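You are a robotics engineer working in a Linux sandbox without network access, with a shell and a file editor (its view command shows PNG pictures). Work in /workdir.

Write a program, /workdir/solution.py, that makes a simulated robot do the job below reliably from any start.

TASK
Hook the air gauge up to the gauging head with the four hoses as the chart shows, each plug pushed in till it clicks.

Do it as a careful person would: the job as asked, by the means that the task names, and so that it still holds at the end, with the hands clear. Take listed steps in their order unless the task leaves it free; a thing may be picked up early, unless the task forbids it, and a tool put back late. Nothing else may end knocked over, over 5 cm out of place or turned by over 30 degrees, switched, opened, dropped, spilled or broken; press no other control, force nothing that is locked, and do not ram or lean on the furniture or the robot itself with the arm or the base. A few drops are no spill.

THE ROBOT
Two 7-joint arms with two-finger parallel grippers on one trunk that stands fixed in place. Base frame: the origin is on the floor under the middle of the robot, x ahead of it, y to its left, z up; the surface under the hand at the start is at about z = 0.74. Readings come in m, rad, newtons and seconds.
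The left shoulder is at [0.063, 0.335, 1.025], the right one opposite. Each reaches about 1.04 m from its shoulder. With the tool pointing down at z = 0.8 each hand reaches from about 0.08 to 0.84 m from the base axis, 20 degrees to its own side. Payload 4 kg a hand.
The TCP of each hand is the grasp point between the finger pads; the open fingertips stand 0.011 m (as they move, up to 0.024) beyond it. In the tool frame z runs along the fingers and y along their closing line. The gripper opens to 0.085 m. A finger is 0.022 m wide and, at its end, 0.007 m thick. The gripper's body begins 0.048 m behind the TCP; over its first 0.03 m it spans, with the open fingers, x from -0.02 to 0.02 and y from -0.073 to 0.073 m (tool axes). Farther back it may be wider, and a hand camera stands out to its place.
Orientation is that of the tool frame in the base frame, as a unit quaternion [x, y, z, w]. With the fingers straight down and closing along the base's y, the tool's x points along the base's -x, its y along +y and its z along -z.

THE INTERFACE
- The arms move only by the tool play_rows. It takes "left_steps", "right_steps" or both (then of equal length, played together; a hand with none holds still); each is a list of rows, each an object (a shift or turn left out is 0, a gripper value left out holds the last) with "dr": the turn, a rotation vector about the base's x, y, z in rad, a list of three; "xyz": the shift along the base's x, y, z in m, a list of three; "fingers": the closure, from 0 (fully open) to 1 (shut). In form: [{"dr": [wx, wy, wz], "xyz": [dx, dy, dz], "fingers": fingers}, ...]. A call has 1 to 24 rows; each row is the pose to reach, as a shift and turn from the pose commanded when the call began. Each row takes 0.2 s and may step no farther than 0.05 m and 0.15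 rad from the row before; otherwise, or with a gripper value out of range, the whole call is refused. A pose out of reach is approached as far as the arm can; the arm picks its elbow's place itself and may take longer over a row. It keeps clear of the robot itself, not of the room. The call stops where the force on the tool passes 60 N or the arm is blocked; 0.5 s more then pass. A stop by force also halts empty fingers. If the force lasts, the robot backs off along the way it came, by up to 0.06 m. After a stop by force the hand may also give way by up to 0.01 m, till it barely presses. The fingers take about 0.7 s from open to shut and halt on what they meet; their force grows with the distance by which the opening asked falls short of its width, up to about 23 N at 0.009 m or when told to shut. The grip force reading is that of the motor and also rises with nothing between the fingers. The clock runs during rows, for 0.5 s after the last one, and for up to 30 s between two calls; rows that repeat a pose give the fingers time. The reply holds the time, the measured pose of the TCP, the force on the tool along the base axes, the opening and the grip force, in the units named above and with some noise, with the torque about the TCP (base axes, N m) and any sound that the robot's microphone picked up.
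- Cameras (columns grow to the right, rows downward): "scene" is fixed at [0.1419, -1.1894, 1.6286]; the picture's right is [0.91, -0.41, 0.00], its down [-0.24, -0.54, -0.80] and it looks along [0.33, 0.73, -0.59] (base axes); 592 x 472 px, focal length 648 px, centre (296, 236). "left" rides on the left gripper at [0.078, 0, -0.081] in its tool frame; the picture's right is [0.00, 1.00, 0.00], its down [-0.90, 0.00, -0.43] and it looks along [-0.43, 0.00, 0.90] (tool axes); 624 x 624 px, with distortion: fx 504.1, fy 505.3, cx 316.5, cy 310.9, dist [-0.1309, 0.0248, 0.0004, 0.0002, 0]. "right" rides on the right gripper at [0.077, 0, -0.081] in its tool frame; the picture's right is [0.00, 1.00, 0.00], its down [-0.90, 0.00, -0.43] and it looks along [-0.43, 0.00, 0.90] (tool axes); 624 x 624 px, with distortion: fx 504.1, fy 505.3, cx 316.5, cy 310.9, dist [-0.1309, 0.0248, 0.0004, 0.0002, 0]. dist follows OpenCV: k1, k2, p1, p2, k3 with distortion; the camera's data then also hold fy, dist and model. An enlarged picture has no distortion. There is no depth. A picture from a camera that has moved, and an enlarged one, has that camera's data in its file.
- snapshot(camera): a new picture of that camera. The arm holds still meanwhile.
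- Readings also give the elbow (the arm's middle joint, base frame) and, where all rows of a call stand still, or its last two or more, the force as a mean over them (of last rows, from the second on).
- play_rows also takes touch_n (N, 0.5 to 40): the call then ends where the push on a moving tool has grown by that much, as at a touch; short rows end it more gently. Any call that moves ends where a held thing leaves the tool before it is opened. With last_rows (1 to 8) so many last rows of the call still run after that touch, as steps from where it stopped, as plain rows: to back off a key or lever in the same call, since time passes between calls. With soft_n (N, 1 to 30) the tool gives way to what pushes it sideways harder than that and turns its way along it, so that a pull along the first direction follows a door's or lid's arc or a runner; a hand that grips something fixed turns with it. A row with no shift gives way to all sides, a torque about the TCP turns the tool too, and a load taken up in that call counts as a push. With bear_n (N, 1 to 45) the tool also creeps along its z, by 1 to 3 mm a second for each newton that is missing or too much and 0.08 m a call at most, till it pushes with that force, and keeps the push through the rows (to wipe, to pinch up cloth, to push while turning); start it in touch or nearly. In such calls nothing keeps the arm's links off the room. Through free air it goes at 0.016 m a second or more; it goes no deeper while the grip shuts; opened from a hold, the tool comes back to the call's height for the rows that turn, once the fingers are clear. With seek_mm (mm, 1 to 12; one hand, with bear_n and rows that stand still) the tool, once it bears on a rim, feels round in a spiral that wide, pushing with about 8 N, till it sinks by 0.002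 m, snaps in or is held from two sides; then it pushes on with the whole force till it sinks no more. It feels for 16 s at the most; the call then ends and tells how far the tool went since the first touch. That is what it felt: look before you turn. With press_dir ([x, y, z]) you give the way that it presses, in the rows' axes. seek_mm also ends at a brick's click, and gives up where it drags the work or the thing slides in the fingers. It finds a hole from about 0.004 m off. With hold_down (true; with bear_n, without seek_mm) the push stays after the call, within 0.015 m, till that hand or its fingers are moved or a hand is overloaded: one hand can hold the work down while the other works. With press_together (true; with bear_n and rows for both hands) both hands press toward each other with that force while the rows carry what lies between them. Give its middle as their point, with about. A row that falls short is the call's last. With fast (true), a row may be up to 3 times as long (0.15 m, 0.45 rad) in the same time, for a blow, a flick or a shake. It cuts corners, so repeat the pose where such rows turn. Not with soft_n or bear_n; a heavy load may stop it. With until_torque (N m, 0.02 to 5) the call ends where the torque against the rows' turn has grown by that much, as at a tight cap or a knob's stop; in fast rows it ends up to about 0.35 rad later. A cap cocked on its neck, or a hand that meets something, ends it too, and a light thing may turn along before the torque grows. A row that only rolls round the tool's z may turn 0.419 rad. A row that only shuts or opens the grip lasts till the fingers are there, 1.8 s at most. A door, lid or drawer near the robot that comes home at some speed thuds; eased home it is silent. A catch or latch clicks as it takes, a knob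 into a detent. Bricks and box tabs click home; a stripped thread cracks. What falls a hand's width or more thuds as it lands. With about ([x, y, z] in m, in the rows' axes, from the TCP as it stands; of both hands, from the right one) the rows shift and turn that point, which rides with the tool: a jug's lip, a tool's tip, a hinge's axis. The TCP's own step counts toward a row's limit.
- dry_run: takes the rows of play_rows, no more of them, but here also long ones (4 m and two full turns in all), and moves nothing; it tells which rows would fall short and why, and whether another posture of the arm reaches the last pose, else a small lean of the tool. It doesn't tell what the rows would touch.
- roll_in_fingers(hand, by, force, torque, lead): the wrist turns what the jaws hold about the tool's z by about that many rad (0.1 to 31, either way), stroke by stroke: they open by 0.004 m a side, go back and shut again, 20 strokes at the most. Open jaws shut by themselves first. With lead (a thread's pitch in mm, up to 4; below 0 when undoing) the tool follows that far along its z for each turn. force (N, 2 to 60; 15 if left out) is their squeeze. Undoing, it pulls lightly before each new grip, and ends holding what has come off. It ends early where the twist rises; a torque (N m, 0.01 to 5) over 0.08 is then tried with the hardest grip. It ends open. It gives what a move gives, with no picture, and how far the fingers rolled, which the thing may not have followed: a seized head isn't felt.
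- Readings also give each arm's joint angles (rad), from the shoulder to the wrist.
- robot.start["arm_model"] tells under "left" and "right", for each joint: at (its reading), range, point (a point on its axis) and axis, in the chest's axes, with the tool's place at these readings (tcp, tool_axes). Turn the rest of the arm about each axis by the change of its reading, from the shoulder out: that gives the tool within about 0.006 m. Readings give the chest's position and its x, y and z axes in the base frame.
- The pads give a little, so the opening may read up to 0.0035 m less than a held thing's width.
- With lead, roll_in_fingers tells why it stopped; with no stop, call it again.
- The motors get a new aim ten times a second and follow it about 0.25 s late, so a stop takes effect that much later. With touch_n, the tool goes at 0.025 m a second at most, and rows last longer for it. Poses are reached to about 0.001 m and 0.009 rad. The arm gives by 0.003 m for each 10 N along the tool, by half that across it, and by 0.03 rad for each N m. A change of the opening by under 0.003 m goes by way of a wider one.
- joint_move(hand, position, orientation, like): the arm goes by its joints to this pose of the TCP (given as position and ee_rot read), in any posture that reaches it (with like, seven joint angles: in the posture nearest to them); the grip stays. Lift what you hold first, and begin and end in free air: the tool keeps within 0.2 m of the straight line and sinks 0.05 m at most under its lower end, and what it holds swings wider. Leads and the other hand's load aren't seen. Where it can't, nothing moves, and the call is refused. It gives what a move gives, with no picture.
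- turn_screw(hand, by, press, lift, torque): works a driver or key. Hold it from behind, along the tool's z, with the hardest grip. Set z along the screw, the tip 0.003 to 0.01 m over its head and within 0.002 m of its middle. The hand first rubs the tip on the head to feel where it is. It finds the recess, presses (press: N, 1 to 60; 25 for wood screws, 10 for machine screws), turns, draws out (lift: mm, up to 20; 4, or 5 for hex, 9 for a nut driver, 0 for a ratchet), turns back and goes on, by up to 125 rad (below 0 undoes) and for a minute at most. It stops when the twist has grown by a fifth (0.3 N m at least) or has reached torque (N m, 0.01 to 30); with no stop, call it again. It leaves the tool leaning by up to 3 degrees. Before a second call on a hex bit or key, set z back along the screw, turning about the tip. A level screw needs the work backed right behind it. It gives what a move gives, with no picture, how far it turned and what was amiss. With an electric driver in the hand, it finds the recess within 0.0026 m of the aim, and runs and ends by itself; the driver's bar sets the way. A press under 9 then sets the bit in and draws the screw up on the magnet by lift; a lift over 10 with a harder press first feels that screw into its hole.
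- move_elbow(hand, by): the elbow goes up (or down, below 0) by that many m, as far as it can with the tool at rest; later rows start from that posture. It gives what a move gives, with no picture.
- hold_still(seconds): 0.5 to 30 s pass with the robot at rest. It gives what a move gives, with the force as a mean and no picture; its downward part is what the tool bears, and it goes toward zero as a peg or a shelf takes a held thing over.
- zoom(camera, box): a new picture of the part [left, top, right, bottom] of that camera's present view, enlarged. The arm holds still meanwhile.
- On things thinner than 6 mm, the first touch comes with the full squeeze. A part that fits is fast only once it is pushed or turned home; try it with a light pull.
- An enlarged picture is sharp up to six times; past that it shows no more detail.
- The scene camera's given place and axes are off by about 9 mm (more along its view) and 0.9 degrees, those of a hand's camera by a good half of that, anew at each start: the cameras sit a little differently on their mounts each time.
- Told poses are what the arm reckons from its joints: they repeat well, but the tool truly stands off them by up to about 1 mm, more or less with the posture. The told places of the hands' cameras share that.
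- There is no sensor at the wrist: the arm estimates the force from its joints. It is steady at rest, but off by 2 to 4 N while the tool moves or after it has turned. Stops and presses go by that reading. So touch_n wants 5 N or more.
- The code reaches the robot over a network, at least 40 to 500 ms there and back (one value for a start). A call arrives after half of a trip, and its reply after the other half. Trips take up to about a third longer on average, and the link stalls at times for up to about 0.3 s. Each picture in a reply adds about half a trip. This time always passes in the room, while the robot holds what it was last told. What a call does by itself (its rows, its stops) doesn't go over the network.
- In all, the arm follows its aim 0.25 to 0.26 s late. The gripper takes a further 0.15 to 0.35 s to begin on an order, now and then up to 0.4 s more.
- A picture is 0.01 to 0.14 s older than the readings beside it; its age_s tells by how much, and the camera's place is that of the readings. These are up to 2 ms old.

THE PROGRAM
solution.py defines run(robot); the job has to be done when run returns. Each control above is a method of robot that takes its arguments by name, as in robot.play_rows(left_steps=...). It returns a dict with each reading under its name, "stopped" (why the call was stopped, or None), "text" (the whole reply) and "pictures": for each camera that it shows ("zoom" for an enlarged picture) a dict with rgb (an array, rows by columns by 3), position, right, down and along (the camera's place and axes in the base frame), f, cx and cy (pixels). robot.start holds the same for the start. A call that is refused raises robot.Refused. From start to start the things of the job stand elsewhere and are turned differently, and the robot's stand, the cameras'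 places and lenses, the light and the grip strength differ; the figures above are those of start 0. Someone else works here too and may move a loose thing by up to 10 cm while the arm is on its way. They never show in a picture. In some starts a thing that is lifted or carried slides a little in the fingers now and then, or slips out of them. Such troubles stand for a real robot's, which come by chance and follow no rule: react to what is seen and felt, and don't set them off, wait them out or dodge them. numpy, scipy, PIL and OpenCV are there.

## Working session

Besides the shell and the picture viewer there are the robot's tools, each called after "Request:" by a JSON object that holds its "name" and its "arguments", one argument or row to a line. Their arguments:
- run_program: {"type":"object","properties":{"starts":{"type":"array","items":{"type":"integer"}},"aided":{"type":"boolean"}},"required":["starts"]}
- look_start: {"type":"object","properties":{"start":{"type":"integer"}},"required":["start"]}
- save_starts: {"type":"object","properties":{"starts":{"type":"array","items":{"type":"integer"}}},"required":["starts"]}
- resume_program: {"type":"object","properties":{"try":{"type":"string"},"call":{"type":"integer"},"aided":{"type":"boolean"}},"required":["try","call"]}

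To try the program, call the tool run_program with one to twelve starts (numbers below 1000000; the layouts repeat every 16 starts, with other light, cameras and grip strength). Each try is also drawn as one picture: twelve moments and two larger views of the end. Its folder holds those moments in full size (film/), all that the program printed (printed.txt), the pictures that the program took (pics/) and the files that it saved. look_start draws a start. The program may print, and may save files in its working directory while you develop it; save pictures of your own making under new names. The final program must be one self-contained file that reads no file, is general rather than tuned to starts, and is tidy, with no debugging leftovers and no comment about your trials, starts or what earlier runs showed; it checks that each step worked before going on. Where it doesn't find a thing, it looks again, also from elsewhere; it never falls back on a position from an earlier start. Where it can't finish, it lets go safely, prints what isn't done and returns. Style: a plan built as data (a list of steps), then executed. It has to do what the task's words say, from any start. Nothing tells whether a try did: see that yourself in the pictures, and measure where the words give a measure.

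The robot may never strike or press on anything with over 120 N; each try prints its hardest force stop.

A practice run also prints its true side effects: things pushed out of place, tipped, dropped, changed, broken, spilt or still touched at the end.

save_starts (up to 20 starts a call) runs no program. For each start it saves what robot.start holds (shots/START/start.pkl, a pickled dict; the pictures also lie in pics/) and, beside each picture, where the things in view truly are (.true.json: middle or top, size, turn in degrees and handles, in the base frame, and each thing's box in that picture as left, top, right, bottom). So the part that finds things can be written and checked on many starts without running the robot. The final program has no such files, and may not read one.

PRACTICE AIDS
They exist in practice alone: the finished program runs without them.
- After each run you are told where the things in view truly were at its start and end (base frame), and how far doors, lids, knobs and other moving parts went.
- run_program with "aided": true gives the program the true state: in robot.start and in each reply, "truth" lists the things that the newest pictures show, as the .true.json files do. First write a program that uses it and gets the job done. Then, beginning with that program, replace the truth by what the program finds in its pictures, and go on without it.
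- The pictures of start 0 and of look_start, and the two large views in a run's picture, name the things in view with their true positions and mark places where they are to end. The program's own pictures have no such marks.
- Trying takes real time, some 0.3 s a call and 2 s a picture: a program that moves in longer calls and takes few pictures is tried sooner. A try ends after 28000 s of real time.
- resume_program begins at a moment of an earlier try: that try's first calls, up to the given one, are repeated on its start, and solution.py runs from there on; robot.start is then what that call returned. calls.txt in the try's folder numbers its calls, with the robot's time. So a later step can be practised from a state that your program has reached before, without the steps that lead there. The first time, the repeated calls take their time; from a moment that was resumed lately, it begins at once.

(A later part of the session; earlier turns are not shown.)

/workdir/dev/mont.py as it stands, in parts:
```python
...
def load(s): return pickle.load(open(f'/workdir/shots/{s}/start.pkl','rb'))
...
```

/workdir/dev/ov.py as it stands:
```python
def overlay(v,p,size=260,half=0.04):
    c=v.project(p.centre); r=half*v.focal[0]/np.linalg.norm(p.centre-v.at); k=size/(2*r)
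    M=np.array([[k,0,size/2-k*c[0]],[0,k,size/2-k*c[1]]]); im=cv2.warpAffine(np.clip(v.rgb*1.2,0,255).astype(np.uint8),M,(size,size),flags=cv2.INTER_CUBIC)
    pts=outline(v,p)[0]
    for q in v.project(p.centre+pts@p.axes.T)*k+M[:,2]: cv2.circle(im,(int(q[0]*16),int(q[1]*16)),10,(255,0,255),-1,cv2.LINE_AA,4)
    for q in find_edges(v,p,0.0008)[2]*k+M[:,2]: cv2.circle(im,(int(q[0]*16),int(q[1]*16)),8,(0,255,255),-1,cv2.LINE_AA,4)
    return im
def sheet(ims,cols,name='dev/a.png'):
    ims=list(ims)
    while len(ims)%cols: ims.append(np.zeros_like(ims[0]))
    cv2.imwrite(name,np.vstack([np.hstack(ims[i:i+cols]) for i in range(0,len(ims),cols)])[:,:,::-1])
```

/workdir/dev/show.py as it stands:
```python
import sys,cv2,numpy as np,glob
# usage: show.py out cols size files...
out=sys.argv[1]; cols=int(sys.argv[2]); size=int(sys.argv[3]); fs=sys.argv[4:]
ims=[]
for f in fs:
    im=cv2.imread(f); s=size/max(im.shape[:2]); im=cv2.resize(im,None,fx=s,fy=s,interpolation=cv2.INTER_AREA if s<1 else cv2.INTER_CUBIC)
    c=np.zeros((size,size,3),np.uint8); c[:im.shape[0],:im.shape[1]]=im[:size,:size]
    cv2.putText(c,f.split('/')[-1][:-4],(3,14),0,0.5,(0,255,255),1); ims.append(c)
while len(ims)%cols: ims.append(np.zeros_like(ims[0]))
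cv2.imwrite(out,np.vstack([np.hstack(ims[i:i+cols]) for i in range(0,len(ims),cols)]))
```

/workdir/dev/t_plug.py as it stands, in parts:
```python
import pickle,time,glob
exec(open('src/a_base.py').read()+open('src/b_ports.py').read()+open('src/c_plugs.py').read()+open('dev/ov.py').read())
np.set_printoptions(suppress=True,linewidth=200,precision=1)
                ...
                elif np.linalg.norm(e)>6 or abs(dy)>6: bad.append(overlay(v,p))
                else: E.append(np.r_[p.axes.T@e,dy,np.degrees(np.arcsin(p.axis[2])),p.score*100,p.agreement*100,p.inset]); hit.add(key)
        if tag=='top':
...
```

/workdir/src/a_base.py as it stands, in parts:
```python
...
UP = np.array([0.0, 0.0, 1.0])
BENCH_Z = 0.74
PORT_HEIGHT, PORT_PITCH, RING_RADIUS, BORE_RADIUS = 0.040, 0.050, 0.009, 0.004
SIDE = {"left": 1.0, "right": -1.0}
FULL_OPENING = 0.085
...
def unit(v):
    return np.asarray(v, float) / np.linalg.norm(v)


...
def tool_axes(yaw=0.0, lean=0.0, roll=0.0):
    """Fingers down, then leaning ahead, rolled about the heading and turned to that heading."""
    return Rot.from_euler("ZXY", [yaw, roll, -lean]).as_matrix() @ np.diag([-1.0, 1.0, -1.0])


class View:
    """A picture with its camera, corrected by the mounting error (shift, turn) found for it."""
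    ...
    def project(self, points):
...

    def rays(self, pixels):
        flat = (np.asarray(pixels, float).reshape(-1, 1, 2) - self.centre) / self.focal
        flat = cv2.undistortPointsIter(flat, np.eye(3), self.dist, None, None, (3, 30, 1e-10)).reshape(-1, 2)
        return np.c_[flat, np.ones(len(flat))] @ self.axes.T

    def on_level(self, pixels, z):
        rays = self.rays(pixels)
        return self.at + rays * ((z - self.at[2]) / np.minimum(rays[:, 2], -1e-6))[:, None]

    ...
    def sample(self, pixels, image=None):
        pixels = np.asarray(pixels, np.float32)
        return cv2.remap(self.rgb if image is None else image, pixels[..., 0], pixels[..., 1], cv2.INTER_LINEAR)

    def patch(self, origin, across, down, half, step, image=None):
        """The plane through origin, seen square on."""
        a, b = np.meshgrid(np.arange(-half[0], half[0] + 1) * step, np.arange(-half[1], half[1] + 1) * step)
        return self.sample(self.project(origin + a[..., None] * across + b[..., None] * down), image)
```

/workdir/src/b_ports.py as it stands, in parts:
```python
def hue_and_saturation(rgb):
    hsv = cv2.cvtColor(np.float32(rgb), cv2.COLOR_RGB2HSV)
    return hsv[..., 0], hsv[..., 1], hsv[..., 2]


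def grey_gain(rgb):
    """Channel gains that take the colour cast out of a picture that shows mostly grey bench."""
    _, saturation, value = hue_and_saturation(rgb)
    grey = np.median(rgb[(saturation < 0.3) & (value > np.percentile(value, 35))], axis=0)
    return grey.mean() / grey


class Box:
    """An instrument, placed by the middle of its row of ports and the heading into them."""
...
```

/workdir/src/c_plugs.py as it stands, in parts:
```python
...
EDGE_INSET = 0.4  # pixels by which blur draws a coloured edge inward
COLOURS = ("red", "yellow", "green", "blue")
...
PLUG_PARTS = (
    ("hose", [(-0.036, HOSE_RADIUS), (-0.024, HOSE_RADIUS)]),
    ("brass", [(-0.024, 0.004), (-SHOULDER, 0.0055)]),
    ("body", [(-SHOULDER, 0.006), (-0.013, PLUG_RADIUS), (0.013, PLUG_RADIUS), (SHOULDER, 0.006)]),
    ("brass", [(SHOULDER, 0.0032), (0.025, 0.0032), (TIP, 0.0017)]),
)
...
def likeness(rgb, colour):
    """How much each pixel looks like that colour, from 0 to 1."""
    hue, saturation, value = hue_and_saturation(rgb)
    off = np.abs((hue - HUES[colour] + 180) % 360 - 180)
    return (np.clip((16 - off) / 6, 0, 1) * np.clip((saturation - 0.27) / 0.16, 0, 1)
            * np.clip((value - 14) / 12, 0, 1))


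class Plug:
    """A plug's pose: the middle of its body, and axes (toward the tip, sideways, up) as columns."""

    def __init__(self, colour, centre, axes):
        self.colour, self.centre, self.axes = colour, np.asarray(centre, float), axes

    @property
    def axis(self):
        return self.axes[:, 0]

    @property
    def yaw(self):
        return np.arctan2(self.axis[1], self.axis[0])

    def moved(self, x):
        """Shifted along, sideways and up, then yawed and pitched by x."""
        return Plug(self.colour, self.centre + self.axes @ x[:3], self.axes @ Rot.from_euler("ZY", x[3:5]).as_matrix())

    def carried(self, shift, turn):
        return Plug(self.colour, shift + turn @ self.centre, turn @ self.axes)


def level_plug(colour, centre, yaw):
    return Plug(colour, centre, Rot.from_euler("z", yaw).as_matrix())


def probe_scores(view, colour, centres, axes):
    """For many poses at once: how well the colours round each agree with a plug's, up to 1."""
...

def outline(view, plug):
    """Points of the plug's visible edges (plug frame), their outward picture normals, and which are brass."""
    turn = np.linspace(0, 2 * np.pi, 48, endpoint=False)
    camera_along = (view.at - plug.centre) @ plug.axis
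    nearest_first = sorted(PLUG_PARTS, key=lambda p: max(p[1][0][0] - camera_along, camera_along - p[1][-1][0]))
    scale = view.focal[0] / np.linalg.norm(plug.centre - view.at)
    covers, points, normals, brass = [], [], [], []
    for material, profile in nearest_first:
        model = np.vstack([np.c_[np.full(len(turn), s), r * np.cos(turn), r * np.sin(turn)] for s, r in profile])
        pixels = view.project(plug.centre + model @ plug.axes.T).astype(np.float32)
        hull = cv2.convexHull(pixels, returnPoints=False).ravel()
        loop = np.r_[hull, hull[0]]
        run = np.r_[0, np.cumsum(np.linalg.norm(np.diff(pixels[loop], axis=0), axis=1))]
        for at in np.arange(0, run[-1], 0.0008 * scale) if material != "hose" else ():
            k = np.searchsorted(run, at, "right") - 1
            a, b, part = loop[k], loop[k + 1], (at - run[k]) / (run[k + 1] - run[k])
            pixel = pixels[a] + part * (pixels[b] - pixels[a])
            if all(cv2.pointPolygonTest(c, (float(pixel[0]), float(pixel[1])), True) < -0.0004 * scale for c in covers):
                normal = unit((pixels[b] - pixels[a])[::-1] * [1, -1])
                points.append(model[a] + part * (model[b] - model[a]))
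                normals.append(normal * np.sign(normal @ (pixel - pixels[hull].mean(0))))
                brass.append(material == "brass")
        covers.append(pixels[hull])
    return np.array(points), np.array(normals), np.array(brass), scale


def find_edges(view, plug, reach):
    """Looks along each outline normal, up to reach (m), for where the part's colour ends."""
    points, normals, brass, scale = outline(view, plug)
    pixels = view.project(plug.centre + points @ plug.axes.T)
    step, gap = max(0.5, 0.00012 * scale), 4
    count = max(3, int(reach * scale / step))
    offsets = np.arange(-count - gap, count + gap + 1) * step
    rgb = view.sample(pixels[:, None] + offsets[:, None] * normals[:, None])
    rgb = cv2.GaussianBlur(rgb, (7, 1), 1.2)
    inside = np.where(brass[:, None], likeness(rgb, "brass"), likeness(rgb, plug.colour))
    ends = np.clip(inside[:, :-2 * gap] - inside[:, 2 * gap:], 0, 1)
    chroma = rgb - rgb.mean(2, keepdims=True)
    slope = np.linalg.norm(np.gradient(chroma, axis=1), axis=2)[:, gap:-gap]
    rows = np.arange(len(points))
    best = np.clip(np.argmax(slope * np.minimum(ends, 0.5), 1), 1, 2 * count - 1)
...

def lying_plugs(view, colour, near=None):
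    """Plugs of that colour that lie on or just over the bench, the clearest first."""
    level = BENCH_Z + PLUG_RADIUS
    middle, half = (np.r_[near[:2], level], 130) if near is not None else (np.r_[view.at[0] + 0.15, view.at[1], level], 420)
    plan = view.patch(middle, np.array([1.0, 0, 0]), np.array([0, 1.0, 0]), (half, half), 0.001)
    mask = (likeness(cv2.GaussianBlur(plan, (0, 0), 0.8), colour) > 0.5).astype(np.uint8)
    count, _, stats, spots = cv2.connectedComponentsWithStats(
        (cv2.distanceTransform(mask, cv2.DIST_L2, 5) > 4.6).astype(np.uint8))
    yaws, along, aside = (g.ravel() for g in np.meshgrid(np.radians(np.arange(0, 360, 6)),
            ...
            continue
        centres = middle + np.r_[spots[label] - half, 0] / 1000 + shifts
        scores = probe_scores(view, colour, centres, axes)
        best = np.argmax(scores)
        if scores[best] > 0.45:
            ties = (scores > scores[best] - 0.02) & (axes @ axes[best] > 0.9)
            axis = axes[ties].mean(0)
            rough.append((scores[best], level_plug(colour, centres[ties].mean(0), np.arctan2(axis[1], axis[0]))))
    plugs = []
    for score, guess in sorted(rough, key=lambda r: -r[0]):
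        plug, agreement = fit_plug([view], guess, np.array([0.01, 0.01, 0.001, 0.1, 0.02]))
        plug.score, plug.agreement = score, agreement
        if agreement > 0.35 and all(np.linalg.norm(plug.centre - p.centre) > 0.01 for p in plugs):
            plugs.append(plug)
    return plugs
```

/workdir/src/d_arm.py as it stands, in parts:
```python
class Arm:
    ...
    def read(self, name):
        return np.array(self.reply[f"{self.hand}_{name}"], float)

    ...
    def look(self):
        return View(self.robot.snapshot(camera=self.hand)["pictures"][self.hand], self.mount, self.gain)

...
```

```bash
cd /workdir && cat > dev/kin.py <<'E'
import pickle,numpy as np
from scipy.spatial.transform import Rotation as Rot
st=pickle.load(open('shots/0/start.pkl','rb')); CH=np.array([0,0,1.0247])
def fk(h,q):
    m=st['arm_model'][h]; R=np.eye(3); t=np.zeros(3); P=[];A=[]
    for p,a,q0,qq in zip(m['point'],m['axis'],m['at'],q):
        p=np.array(p); a=np.array(a); P.append(R@p+t+CH); A.append(R@a)
        r=Rot.from_rotvec(a*(qq-q0)).as_matrix(); t=t+R@(p-r@p); R=R@r
    return R@m['tcp']+t+CH, R@np.array(m['tool_axes']).T, np.array(P), np.array(A)
def jac(h,q):
    p,R,P,A=fk(h,q); return p,R,np.vstack([np.cross(A,p-P).T,A.T])
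def swivel(h,q):
    p,R,P,A=fk(h,q); s,e,w=P[1],P[3],P[5]; n=(w-s)/np.linalg.norm(w-s)
    up=np.array([0,0,1.]); up=up-n*n[2]; up/=np.linalg.norm(up); out=np.cross(up,n)*(1 if h=='left' else -1)
    return np.degrees(np.arctan2((e-s)@out,(e-s)@up))
def track(h,q,p1,R1,n=30,W=np.ones(7)):
    q=np.array(q,float); p0,R0,_=jac(h,q); rv=Rot.from_matrix(R1@R0.T).as_rotvec()
    for k in range(1,n+1):
        pt=p0+(p1-p0)*k/n; Rt=Rot.from_rotvec(rv*k/n).as_matrix()@R0
        for _ in range(3):
            p,R,J=jac(h,q); e=np.r_[pt-p,Rot.from_matrix(Rt@R.T).as_rotvec()]
            q+=W*(J.T@np.linalg.solve((J*W)@J.T+1e-5*np.eye(6),e))
    return q
if __name__=='__main__':
    np.set_printoptions(suppress=True,precision=2,linewidth=200)
    for run,calls in (('008_start4',[(4,5),(5,7),(71,73),(73,74),(74,76),(93,96)]),('008_start7',[(50,52)])):
        log=pickle.load(open(f'runs/{run}/log.pkl','rb'))
        for a,b in calls:
            try: q0=log[a-1][2]['left_joint angles']; r=log[b-1][2]; q1=np.array(r['left_joint angles'])
            except KeyError: continue
            R1=Rot.from_quat(r['left_ee_rot']).as_matrix(); q=track('left',q0,np.array(r['left_position']),R1)
            print(a,b,'fkerr',np.abs(fk('left',q1)[0]-r['left_position']).max().round(4),'true',q1,'dls',q,'sw',round(swivel('left',q0)),round(swivel('left',q1)),round(swivel('left',q)))
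    for run in ('008_start4','008_start7'):
        log=pickle.load(open(f'runs/{run}/log.pkl','rb'))
        for h in ('left','right'): print([round(swivel(h,r[h+'_joint angles'])) for n,kw,r in log if h+'_steps' in kw and len(kw[h+'_steps'])>5])
E
python dev/kin.py
```

```text
4 5 fkerr 0.0004 true [-1.55 -0.17 -2.14  2.04 -3.06 -0.72 -0.67] dls [-1.47 -0.2  -2.03  2.04 -3.12 -0.72 -0.61] sw 56 -12 -15
5 7 fkerr 0.0005 true [-1.78 -0.51 -2.68  1.5  -3.06 -0.98 -1.  ] dls [-1.59 -0.59 -2.34  1.49 -3.31 -0.99 -0.8 ] sw -12 -15 -28
71 73 fkerr 0.0008 true [ 1.22 -0.42  1.54  1.84 -2.79 -0.99  0.25] dls [-0.96  0.1  -0.27  1.81 -3.37 -0.97  0.8 ] sw 0 33 2
73 74 fkerr 0.0001 true [ 1.83 -0.36  1.56  1.7  -2.73 -1.3  -0.33] dls [ 1.85 -0.22  1.74  1.7  -2.9  -1.25 -0.14] sw 33 29 17
74 76 fkerr 0.0008 true [ 2.37 -0.74  1.95  1.07 -2.42 -1.57 -0.2 ] dls [ 2.37 -0.74  1.96  1.07 -2.43 -1.56 -0.2 ] sw 29 48 48
93 96 fkerr 0.0003 true [ 2.37 -0.75  2.08  2.07 -1.8  -0.86 -1.67] dls [ 2.37 -0.75  2.08  2.07 -1.8  -0.85 -1.67] sw 54 38 38
50 52 fkerr 0.0008 true [ 0.27  0.79 -0.46  1.74 -2.15 -0.64 -1.48] dls [ 0.27  0.79 -0.46  1.74 -2.15 -0.63 -1.48] sw 18 19 19
[65, -12, -15, -4, -13, -22, -3, -18, -3, 38, 26, 25, -3, 19, 24, -1, 10, 14, 10, 31, 36, 0, 33, 29, 48, 41, 39, 35, 39, 28, 54, 38, 38, 67, 67, 69, 77, 102]
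[54, -12, -16, -5, -3, -27, -14, -4, -9, 38, 26, 24, 24, 27, 30, 18, 43, 26, 27, 43, 45, 31, 81, 58, 42, 42, 42, 43, 40, 63, 37, 38, 49, 51, 48, 96]
[70, -12, -15, -4, -13, -20, -3, -18, -4, 38, 27, 57, 56, 16, 19, -1, 9, 16, 15, 40, 56, 19, 70, 48, 62, 60, 27, 30, 13, 38, 26, 25, 40, 41, 26, 77]
[54, -12, -15, -4, -3, -23, -13, -4, -9, 38, 26, 35, 34, 40, 28, 36, 34, 41, 46, 30, 47, 44, 27, 31, 0, 13, 16, 14, 32, 34, 1, 35]
```

```bash
cd /workdir && python dev/show.py dev/a.png 4 400 $(ls runs/008_start7/pics/*zoom.png | head -4) $(ls runs/008_start4/pics/*zoom.png | head -2) $(ls runs/008_start4/pics/*zoom.png | sed -n '5p;7p')
```

```text
(no output)
```

View /workdir/dev/a.png

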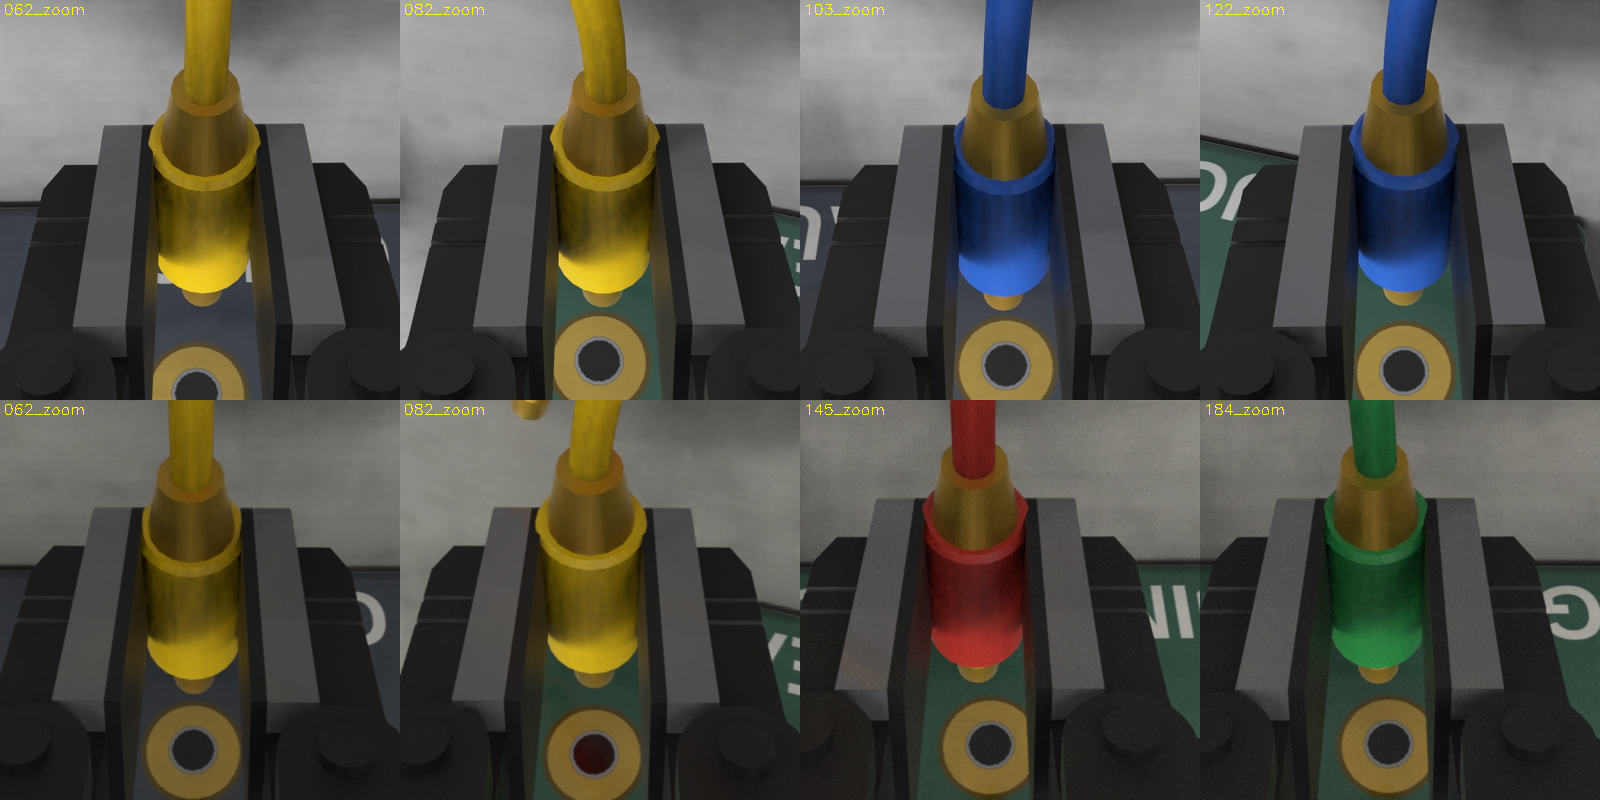

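```bash
cd /workdir && python - <<'E'
s=open('src/c_plugs.py').read()
a=s.index('def outline'); b=s.index('def lying_plugs')
s=s[:a]+'''def outline(view, plug):
    """Points of the plug's visible edges (plug frame), their outward picture normals, and which are brass."""
    turn = np.linspace(0, 2 * np.pi, 48, endpoint=False)
    camera_along = (view.at - plug.centre) @ plug.axis
    nearest_first = sorted(PLUG_PARTS, key=lambda p: max(p[1][0][0] - camera_along, camera_along - p[1][-1][0]))
    scale = view.scale(plug.centre)
    covers, points, normals, brass = [], [], [], []
    for material, profile in nearest_first:
        model = np.vstack([np.c_[np.full(len(turn), s), r * np.cos(turn), r * np.sin(turn)] for s, r in profile])
        pixels = view.project(plug.place(model)).astype(np.float32)
        hull = cv2.convexHull(pixels, returnPoints=False).ravel()
        loop = np.r_[hull, hull[0]]
        run = np.r_[0, np.cumsum(np.linalg.norm(np.diff(pixels[loop], axis=0), axis=1))]
        for at in np.arange(0, run[-1], 0.0008 * scale) if material != "hose" else ():
            k = np.searchsorted(run, at, "right") - 1
            a, b, part = loop[k], loop[k + 1], (at - run[k]) / (run[k + 1] - run[k])
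            pixel, point = pixels[a] + part * (pixels[b] - pixels[a]), model[a] + part * (model[b] - model[a])
            padded = plug.held and abs(point[1]) > 0.006 and -0.011 < point[0] < 0.010
            if not padded and all(cv2.pointPolygonTest(c, pixel.tolist(), True) < -0.0004 * scale for c in covers):
                normal = unit((pixels[b] - pixels[a])[::-1] * [1, -1])
                points.append(point)
                normals.append(normal * np.sign(normal @ (pixel - pixels[hull].mean(0))))
                brass.append(material == "brass")
        covers.append(pixels[hull])
    return np.array(points), np.array(normals), np.array(brass)


def find_edges(view, plug, reach):
    """Looks along each outline normal, up to reach (m), for the edge where the part's colour ends."""
    points, normals, brass = outline(view, plug)
    pixels, scale = view.project(plug.place(points)), view.scale(plug.centre)
    step, gap = max(0.5, 0.00012 * scale), 4
    count = max(3, int(reach * scale / step))
    offsets = np.arange(-count - gap, count + gap + 1) * step
    rgb = cv2.GaussianBlur(view.sample(pixels[:, None] + offsets[:, None] * normals[:, None]), (7, 1), 1.2)
    alike = np.where(brass[:, None], likeness(rgb, "brass"), likeness(rgb, plug.colour))
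    inside, outside = alike[:, :-2 * gap], alike[:, 2 * gap:]
    ends = np.clip(inside - outside, 0, 0.5) + 0.35 * np.minimum(inside, outside) * (plug.colour == "yellow")
    chroma = rgb - rgb.mean(2, keepdims=True)
    slope = np.linalg.norm(np.gradient(chroma, axis=1), axis=2)[:, gap:-gap]
    rows = np.arange(len(points))
    best = np.clip(np.argmax(slope * ends, 1), 1, 2 * count - 1)
    a, b, c = slope[rows, best - 1], slope[rows, best], slope[rows, best + 1]
    offset = (best - count + np.clip(0.5 * (a - c) / np.minimum(a - 2 * b + c, -1e-6), -1, 1)) * step
    found = (ends[rows, best] > 0.3) & (np.abs(offset) < (count - 0.5) * step)
    return points[found], normals[found], (pixels + offset[:, None] * normals)[found], step, len(points)


def fit_plug(view, guess, slack):
    """Refines a plug's pose on its edges. slack: how far each of Plug.moved's numbers may be off."""
    x = np.zeros(6)
    for reach in (0.002, 0.0015, 0.001, 0.0008, 0.0006):
        points, normals, pixels, step, total = find_edges(view, guess.moved(x), reach)

        def misfit(y):
            across = np.sum((view.project(guess.moved(y).place(points)) - pixels) * normals, 1)
            return np.r_[(across - EDGE_INSET - y[5]) / step, y / np.r_[slack, 0.2]]

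        def loss(z):
            robust = np.arange(len(z)) < len(points)
            return np.where(robust, [np.log1p(z), 1 / (1 + z), -1 / (1 + z) ** 2], [z, 1 + 0 * z, 0 * z])

        fit = least_squares(misfit, x, x_scale=[1e-3] * 3 + [0.05] * 2 + [1], loss=loss, f_scale=reach / 0.0005)
        x = fit.x
    plug = guess.moved(x)
    plug.agreement = np.sum(np.abs(fit.fun[:len(points)]) < 2) / total
    return plug


def held_plug(view, expected):
    """The plug between the fingers, wherever it has slid from where it is expected."""
    shifts = np.stack(np.meshgrid(np.arange(-14, 14.1, 0.7), [-0.7, 0, 0.7], np.arange(-4, 7, 2)), -1).reshape(-1, 3) / 1000
    margin, rough = 0.0006 * view.scale(expected.centre), []
    for pitch in np.radians(np.arange(-24, 37, 4)):
        plug = expected.moved(np.array([0, 0, 0, 0, pitch]))
        points, normals, brass = outline(view, plug)
        pixels = view.project(plug.place(points) + (shifts @ expected.axes.T)[:, None])
        inside, outside = (np.where(brass, likeness(rgb, "brass"), likeness(rgb, plug.colour))
                           for rgb in (view.sample(pixels - margin * normals), view.sample(pixels + margin * normals)))
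        scores = (inside - outside).mean(1)
        rough.append((scores.max(), expected.moved(np.r_[shifts[np.argmax(scores)], 0, pitch])))
    guesses = [expected] + [plug for _, plug in sorted(rough, key=lambda r: -r[0])[:3]]
    return max((fit_plug(view, guess, [0.005, 0.002, 0.003, 0.01, 0.1]) for guess in guesses), key=lambda p: p.agreement)


'''+s[b:]
a=s.index('    plugs = []\n    for score')
s=s[:a]+'''    plugs = []
    for _, guess in sorted(rough, key=lambda r: -r[0]):
        plug = max((fit_plug(view, guess.moved(np.r_[ahead, np.zeros(4)]), [0.01, 0.01, 0.001, 0.1, 0.02])
                    for ahead in (0, 0.004)), key=lambda p: p.agreement)
        if plug.agreement > 0.35 and all(np.linalg.norm(plug.centre - p.centre) > 0.01 for p in plugs):
            plug.score = _
            plugs.append(plug)
    return plugs
'''
a=s.index('class Plug'); b=s.index('def level_plug')
s=s[:a]+'''class Plug:
    """A plug's pose: the middle of its body, and axes (toward the tip, sideways, up) as columns."""

    def __init__(self, colour, centre, axes, held=False):
        self.colour, self.centre, self.axes, self.held = colour, np.asarray(centre, float), axes, held
        self.agreement = 0.0  # the share of its outline that the picture bore out

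    @property
    def axis(self):
        return self.axes[:, 0]

    @property
    def yaw(self):
        return np.arctan2(self.axis[1], self.axis[0])

    def place(self, points):
        return self.centre + np.asarray(points) @ self.axes.T

    def moved(self, x):
        """Shifted along, sideways and up, then yawed and pitched by x."""
        return Plug(self.colour, self.place(x[:3]), self.axes @ Rot.from_euler("ZY", x[3:5]).as_matrix(), self.held)

    def carried(self, shift, turn):
        return Plug(self.colour, shift + turn @ self.centre, turn @ self.axes, self.held)


'''+s[b:]
open('src/c_plugs.py','w').write(s)
s=open('src/a_base.py').read()
s=s.replace('''    def rays(self''','''    def scale(self, point):
        """Pixels to the metre there."""
        return self.focal[0] / np.linalg.norm(point - self.at)

    def rays(self''')
open('src/a_base.py','w').write(s)
s=open('dev/t_plug.py').read().replace(',p.inset]',']'); open('dev/t_plug.py','w').write(s)
E
cat > dev/t_held.py <<'E'
import pickle,time,re
exec(open('src/a_base.py').read()+open('src/b_ports.py').read()+open('src/c_plugs.py').read()+open('dev/ov.py').read())
np.set_printoptions(suppress=True,linewidth=200,precision=1)
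rng=np.random.default_rng(0); ims=[]
for run in ('008_start7','008_start4'):
    log=pickle.load(open(f'runs/{run}/log.pkl','rb'))
    M=[np.array(l[1:l.index(']')].split(),float) for l in open(f'runs/{run}/printed.txt') if l.startswith('[')]; M=dict(zip(SIDE,M))
    for i,(n,kw,r) in enumerate(log):
        if n=='snapshot' and kw['camera']!='scene': g=grey_gain(r['pictures'][kw['camera']]['rgb'])
        if n!='zoom': continue
        h=kw['camera']; last=log[i-1][2]; P=np.array(last[h+'_position']); R=Rot.from_quat(last[h+'_ee_rot']).as_matrix()
        v=View(r['pictures']['zoom'],M[h],g); t=min([t for t in r['truth'] if 'plug' in t['name']],key=lambda t:np.linalg.norm(t['centre']-P)); c=t['name'].split()[0]
        nom=Plug(c,[-0.002,0,0.0213],tool_axes(0,0.35).T,True).carried(P,R); out=[]
        for k in range(3):
            t0=time.time(); e=nom.moved(np.r_[rng.uniform(-1,1)*0.008,0,rng.uniform(-1,1)*0.003,0,rng.uniform(-.3,.3)]*(k>0)); p=held_plug(v,e)
            out.append(np.r_[nom.axes.T@(p.centre-t['centre'])*1000,np.degrees(np.arcsin(p.axis[2])),p.agreement*10])
        print(c[:3],t['tilt'],*out,round(time.time()-t0,1)); ims.append(overlay(v,p,300,0.022))
sheet(ims,5)
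E
python dev/t_held.py
```

```text
yel 90 [-1.1 -0.2  0.5  0.2  8.9] [-1.  -0.2  0.4  0.3  8.8] [-1.  -0.2  0.4  0.3  8.8] 0.5
yel 90 [-1.3  0.2  0.8  0.8  8.8] [-1.3  0.2  0.8  0.8  8.8] [-1.3  0.2  0.8  0.8  8.8] 0.6
blu 90 [-1.2  0.2  0.4  0.9  8.2] [-1.3  0.2  0.5  0.9  8.1] [-1.3  0.2  0.4  0.9  8.1] 0.4
blu 90 [-1.4 -0.3  0.5  0.4  8.6] [-1.4 -0.3  0.4  0.4  8.6] [-1.4 -0.3  0.4  0.4  8.7] 0.4
gre 90 [-2.3  0.3  0.9  0.1  8.2] [-2.3  0.3  0.9  0.2  8.2] [-2.3  0.3  0.9  0.2  8.2] 0.4
gre 90 [-2.3  0.4  0.4 -0.1  9. ] [-2.4  0.4  0.4 -0.1  9. ] [-2.3  0.4  0.4 -0.1  9. ] 0.4
yel 90 [-0.2  0.9 -0.1  1.1  8.3] [-0.1  0.8 -0.1  1.1  8.1] [-0.2  0.9 -0.1  1.1  8.3] 0.4
yel 90 [-0.8 -0.2  0.7  0.3  9.1] [-0.8 -0.2  0.7  0.2  9.1] [-0.7 -0.2  0.7  0.3  9.2] 0.4
blu 91 [-0.6  0.2 -0.2  1.1  8.5] [-0.6  0.2 -0.1  1.1  8.5] [-0.6  0.2 -0.2  1.1  8.5] 0.4
blu 90 [-0.7  0.8  0.4  0.5  8.4] [-0.7  0.8  0.4  0.5  8.4] [-0.8  0.8  0.5  0.4  8.3] 0.4
red 90 [-1.3  0.1 -0.6  0.3  8.4] [-1.4  0.1 -0.5  0.3  8.4] [-1.5  0.1 -0.5  0.2  8.4] 0.4
red 90 [-1.1 -0.1  0.1  0.   9.1] [-1.1 -0.1  0.   0.   9.1] [-1.1 -0.1  0.   0.   9.1] 0.4
gre 90 [-1.1 -0.2 -0.3  0.5  8.3] [-1.1 -0.2 -0.3  0.5  8.2] [-0.9 -0.2 -0.4  0.5  8.3] 0.4
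gre 90 [-1.5 -0.1 -1.   0.6  9.1] [-1.5 -0.1 -1.   0.6  9.1] [-1.5 -0.1 -1.   0.6  9.1] 0.4
```

View /workdir/dev/a.png

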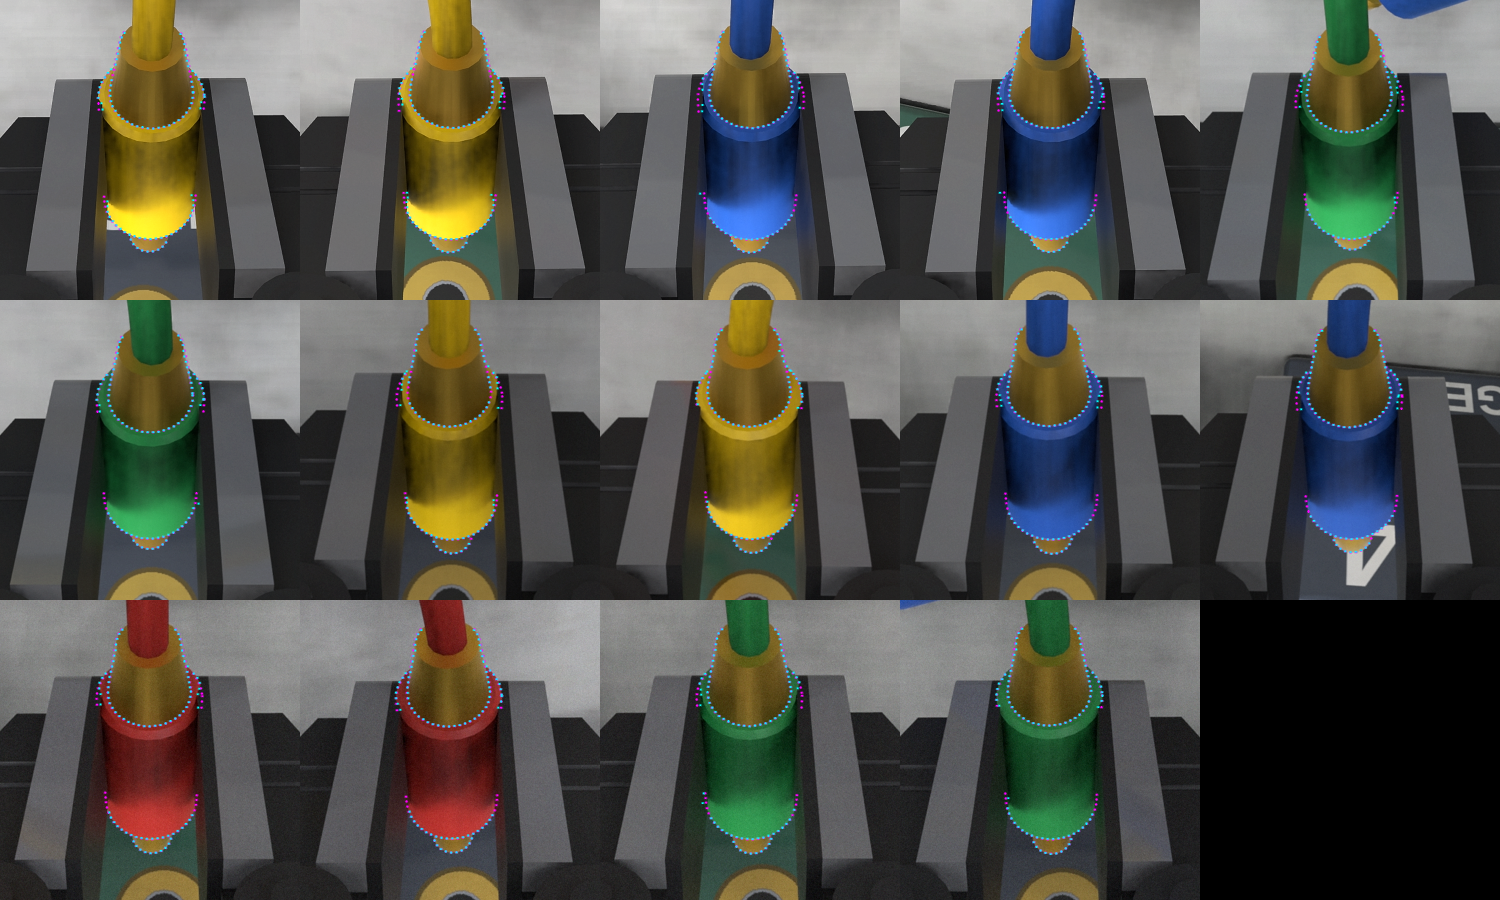

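```bash
cd /workdir && python - <<'E'
import pickle,json,glob,cv2,numpy as np
ims=[]
for s in [1,2,3,5,6,8,11,13]:
    log=pickle.load(open(f'runs/005_start{s}/log.pkl','rb'))
    for tag,h,r,last in log:
        if tag=='chart': ims.append(cv2.resize(r['pictures'][h]['rgb'][::-1,::-1],(400,400),interpolation=cv2.INTER_AREA))
cv2.imwrite('dev/a.png',np.vstack([np.hstack(ims[:4]),np.hstack(ims[4:])])[:,:,::-1])
names=set()
for s in range(16):
    for f in glob.glob(f'shots/{s}/pics/*.true.json'):
        for t in json.load(open(f))['things']:
            if 'plug' not in t['name'] and 'hose' not in t['name'] and 'gaug' not in t['name']: names.add((s,t['name'],tuple(t['centre']),t.get('yaw'),tuple(t.get('size',()))))
print(sorted(names))
E
(time python dev/t_plug.py) 2>&1 | head -12
```

```text
[]
264 bad 3 miss 0 false 17
[[ -5.8  -2.9  -0.6  -1.6  -3.2  49.3  51.1]
 [ -2.4  -1.3  -0.3  -0.6  -1.2  84.9  79.1]
 [ -0.9   0.3   0.1   0.1  -0.3 100.   93.7]
 [  1.1   2.2   0.9   0.8   0.5 100.   98.8]
 [  2.5   3.7   2.1   2.9   2.4 100.  100. ]]
[[71.3 70.7 67.1 65.4 64.  63.2 62.7 59. ]
 [51.7 55.6 50.3 44.8 51.7 42.3 41.8 43.8]
 [97.2 81.4 79.7 88.7 95.8 77.3 96.3 77.2]]

real	1m55.230s
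user	1m50.513s
```

View /workdir/dev/a.png

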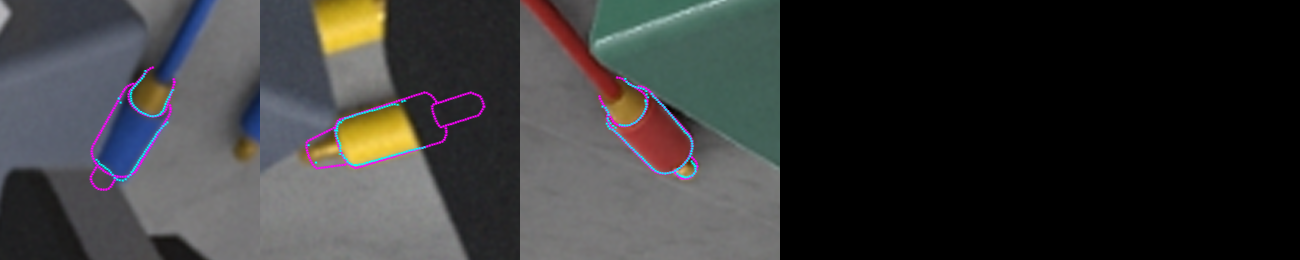

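```bash
cd /workdir && python - <<'E'
import pickle,json,glob,cv2,numpy as np
ims=[]
for s in [1,2,3,5,6,8,11,13]:
    log=pickle.load(open(f'runs/005_start{s}/log.pkl','rb'))
    for tag,h,r,last in log:
        if tag=='chart': ims.append(cv2.resize(r['pictures'][h]['rgb'][::-1,::-1],(400,400),interpolation=cv2.INTER_AREA))
cv2.imwrite('dev/b.png',np.vstack([np.hstack(ims[:4]),np.hstack(ims[4:])])[:,:,::-1])
E
```

```text
(no output)
```

View /workdir/dev/b.png

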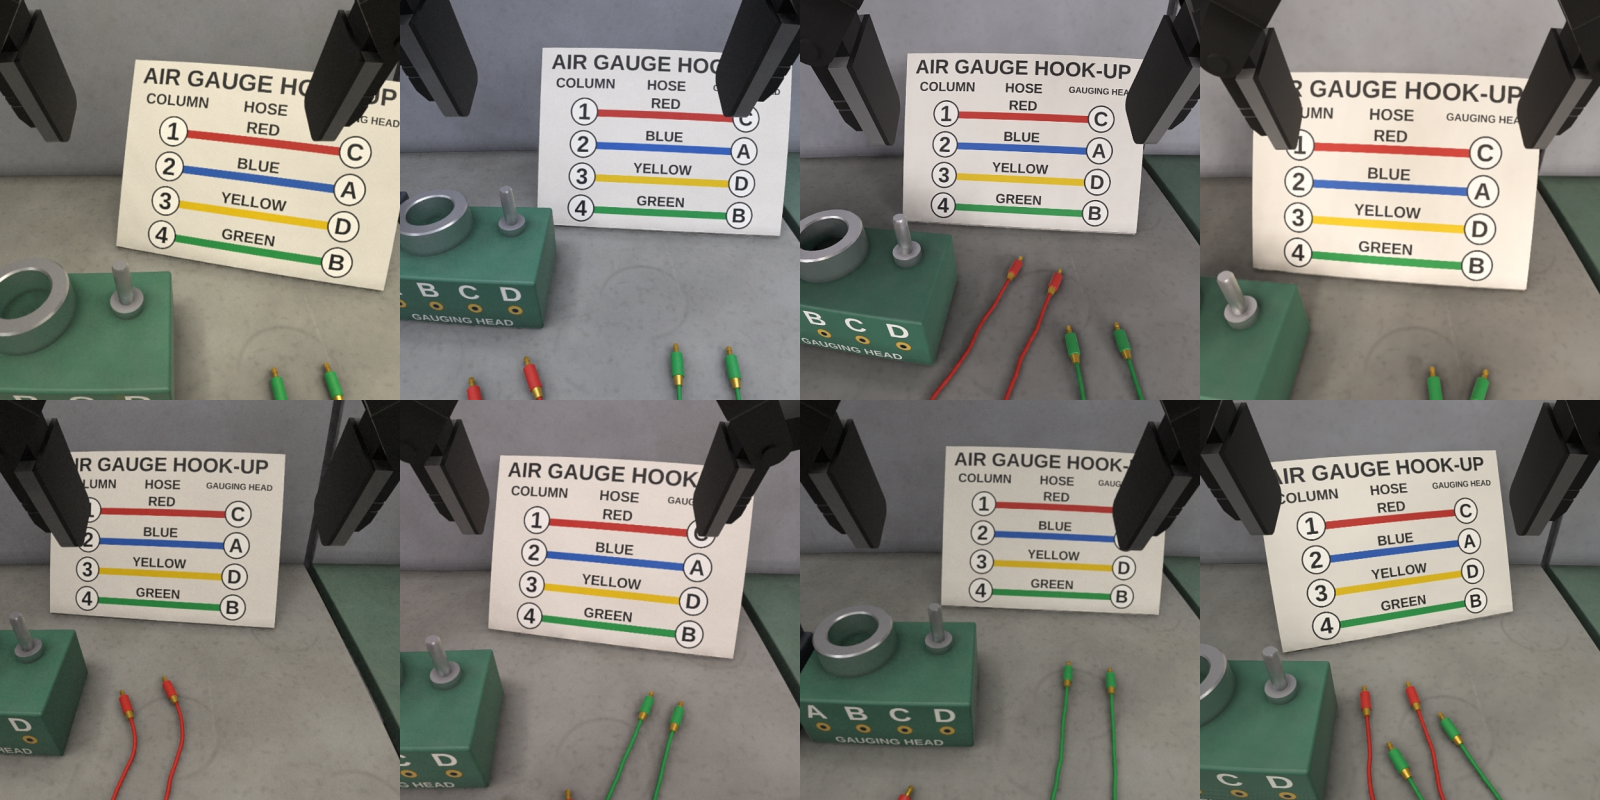

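```bash
cd /workdir && cat > src/c2_chart.py <<'E'


def glyph(ink):
    """The blot nearest to the patch's middle that is clear of its border, at a standard size; or None."""
    count, labels, stats, spots = cv2.connectedComponentsWithStats(np.uint8(ink > np.mean(np.percentile(ink, [20, 95]))))
    size = np.array(ink.shape[::-1])
    inner = [k for k in range(1, count) if np.all(stats[k, :2] > 0) and np.all(stats[k, :2] + stats[k, 2:4] < size)
             and 0.35 < stats[k, 3] / size[1] < 0.8]
    if not inner:
        return None
    label = min(inner, key=lambda k: np.linalg.norm(spots[k] - size / 2))
    left, top, width, height = stats[label, :4]
    shape = cv2.resize(np.float32(labels[top:top + height, left:left + width] == label), (20, 28), interpolation=cv2.INTER_AREA)
    return unit(cv2.GaussianBlur(shape, (0, 0), 1).ravel() - shape.mean())


def port_labels(views, box):
    """For each port, the label over it as each of the views shows it."""
    glyphs = [[glyph(view.patch(box.port(i) + LABEL_HEIGHT * UP, -box.leftward, -UP, (36, 38), 0.0005).min(2))
               for view in views] for i in range(4)]
    return [[g for g in seen if g is not None] for seen in glyphs]


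def chart_bar(image, colour):
    """The left and right end of that colour's bar on white paper, or None."""
    _, saturation, value = hue_and_saturation(image)
    paper = (saturation < 0.25) & (value > 0.7 * np.percentile(value, 97))
    count, labels, stats, _ = cv2.connectedComponentsWithStats(np.uint8(likeness(image, colour) > 0.5))
    for label in 1 + np.argsort(-stats[1:, cv2.CC_STAT_AREA])[:6]:
        part = np.uint8(labels == label)
        points = np.argwhere(part)[:, ::-1]
        if len(points) < 150:
            break
        spread, axes = np.linalg.eigh(np.cov(points.T))
        round_it = cv2.dilate(part, np.ones((9, 9))) > cv2.dilate(part, np.ones((5, 5)))
        if 8 < np.sqrt(spread[1] / spread[0]) < 40 and len(points) > 10.5 * np.sqrt(spread.prod()) and paper[round_it].mean() > 0.6:
            along = axes[:, 1] * np.sign(axes[0, 1])
            return points.mean(0) + np.outer(np.percentile((points - points.mean(0)) @ along, [0.3, 99.7]), along)
    return None


def read_chart(view, labels):
    """Each colour's port on the gauge and on the head, and the chart's stand; or None if it isn't all legible."""
    half, across, down = 330, -view.axes[:, 0] / view.focal[0], -view.axes[:, 1] / view.focal[0]
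    image = view.patch(view.at + view.axes[:, 2], across, down, (half, half), 1.0)
    bars = {colour: chart_bar(image, colour) for colour in COLOURS}
    if any(bar is None for bar in bars.values()):
        return None
    rows = sorted(COLOURS, key=lambda colour: bars[colour][:, 1].mean())
    sheet = np.array([(BAR_LENGTH * end, row) for row in range(4) for end in (0, 1)], float)
    to_image = cv2.findHomography(sheet, np.vstack([bars[colour] for colour in rows]))[0]
    square = np.stack(np.meshgrid(*[np.linspace(-0.4, 0.4, 64)] * 2), -1)
    chart = {colour: {} for colour in rows}
    for name, column in (("gauge", -CIRCLE_RADIUS), ("head", BAR_LENGTH + CIRCLE_RADIUS)):
        marks = [glyph(-view.sample(cv2.perspectiveTransform(square + (column, row), to_image), image).max(2)) for row in range(4)]
        if any(mark is None for mark in marks):
            return None
        match = np.array([[max((mark @ label for label in seen), default=0) for seen in labels[name]] for mark in marks])
        for row, port in zip(*linear_sum_assignment(-match)):
            if match[row, port] < 0.6 or port != np.argmax(match[row]):
                return None
            chart[rows[row]][name] = int(port)
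    print(np.round(match,2).tolist())
    foot = cv2.perspectiveTransform(np.array([[(-SHEET_MARGIN, SHEET_FOOT), (BAR_LENGTH + SHEET_MARGIN, SHEET_FOOT)]]), to_image)[0]
    left, right = view.on_level(view.project(view.at + view.axes[:, 2] + (foot - half) @ [across, down]), BENCH_Z)
    print(left,right,np.linalg.norm(left-right))
    global DBG; DBG=(image,foot,cv2.perspectiveTransform(np.array([[(c,r) for r in range(4) for c in (-CIRCLE_RADIUS,BAR_LENGTH+CIRCLE_RADIUS)]]),to_image)[0])
    return chart, Box("chart", (left + right) / 2 + PORT_HEIGHT * UP, np.arctan2(right[0] - left[0], left[1] - right[1]))
E
cat >> src/a_base.py <<'E'
E
sed -i 's/^FULL_OPENING = .*/LABEL_HEIGHT = 0.030\nBAR_LENGTH, CIRCLE_RADIUS, SHEET_MARGIN, SHEET_FOOT = 4.2, 0.42, 1.35, 3.65  # on the chart, in row spacings\nFULL_OPENING = 0.085/' src/a_base.py
cat > dev/t_chart.py <<'E'
import pickle,time
exec(''.join(open('src/'+f).read() for f in ('a_base.py','b_ports.py','c_plugs.py','c2_chart.py'))+open('dev/ov.py').read())
np.set_printoptions(suppress=True,linewidth=200,precision=3)
cal=pickle.load(open('dev/cal.pkl','rb')); ims=[]; gl=[]
for s in [1,2,3,5,6,8,11,13]:
    log=pickle.load(open(f'runs/005_start{s}/log.pkl','rb')); labels={}
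    for h,n in (('left','gauge'),('right','head')):
        views=[View(r['pictures'][h],*cal[s,h][:2]) for tag,hh,r,last in log if hh==h and tag in('first','cal')]
        labels[n]=port_labels(views,Box(n,*cal[s,h][2][n]))
    print(s,[[len(x) for x in labels[n]] for n in labels])
    gl.append(np.hstack([np.hstack([(x[k] if len(x)>k else np.zeros(560)).reshape(28,20) for k in range(7)]) for n in labels for x in labels[n]]))
    v=[View(r['pictures'][h],*cal[s,h][:2]) for tag,h,r,last in log if tag=='chart'][0]
    t0=time.time(); r=read_chart(v,labels); print(r and (r[0],r[1].middle,np.degrees(r[1].yaw)),time.time()-t0)
    if r:
        im=np.clip(DBG[0],0,255).astype(np.uint8)
        for p in np.vstack(DBG[1:]): cv2.circle(im,(int(p[0]),int(p[1])),3,(255,0,255),-1)
        ims.append(cv2.resize(im,(440,440)))
sheet(ims,4); cv2.imwrite('dev/b.png',np.clip(np.vstack(gl)*2000+128,0,255))
E
python dev/t_chart.py
```

```text
1 [[7, 7, 7, 7], [7, 7, 7, 7]]
[[-0.26, 0.55, 1.0, 0.58], [0.98, -0.12, -0.17, -0.25], [-0.33, 0.7, 0.57, 0.98], [-0.19, 0.99, 0.51, 0.66]]
[ 0.776 -0.2    0.74 ] [ 0.687 -0.557  0.74 ] 0.3674814200916638
({'red': {'gauge': 0, 'head': 2}, 'blue': {'gauge': 1, 'head': 0}, 'yellow': {'gauge': 2, 'head': 3}, 'green': {'gauge': 3, 'head': 1}}, array([ 0.731, -0.378,  0.78 ]), np.float64(-13.958852385352305)) 0.19231724739074707
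2 [[7, 7, 7, 7], [7, 7, 7, 7]]
None 0.19730424880981445
3 [[7, 7, 7, 7], [7, 7, 7, 7]]
[[-0.2, 0.48, 0.99, 0.52], [1.0, -0.15, -0.2, -0.29], [-0.31, 0.68, 0.6, 0.99], [-0.18, 0.99, 0.55, 0.69]]
[ 0.849 -0.148  0.74 ] [ 0.809 -0.513  0.74 ] 0.3670840605842514
({'red': {'gauge': 0, 'head': 2}, 'blue': {'gauge': 1, 'head': 0}, 'yellow': {'gauge': 2, 'head': 3}, 'green': {'gauge': 3, 'head': 1}}, array([ 0.829, -0.331,  0.78 ]), np.float64(-6.243942024795236)) 0.1705644130706787
5 [[7, 7, 7, 7], [7, 7, 7, 7]]
None 0.15898919105529785
6 [[7, 7, 7, 7], [7, 7, 7, 7]]
None 0.16899538040161133
8 [[7, 7, 7, 7], [7, 7, 7, 7]]
None 0.17920613288879395
11 [[7, 7, 7, 7], [7, 7, 7, 6]]
None 0.17053627967834473
13 [[7, 7, 7, 7], [7, 7, 7, 7]]
[[-0.25, 0.56, 0.99, 0.61], [0.99, -0.22, -0.24, -0.32], [-0.32, 0.66, 0.58, 0.99], [-0.17, 0.99, 0.54, 0.66]]
[ 0.769 -0.143  0.74 ] [ 0.871 -0.499  0.74 ] 0.3702122740114564
({'red': {'gauge': 0, 'head': 2}, 'blue': {'gauge': 1, 'head': 0}, 'yellow': {'gauge': 2, 'head': 3}, 'green': {'gauge': 3, 'head': 1}}, array([ 0.82 , -0.321,  0.78 ]), np.float64(15.976194589596968)) 0.17490839958190918[ WARN:0@3.244] global loadsave.cpp:1063 imwrite_ Unsupported depth image for selected encoder is fallbacked to CV_8U.
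```

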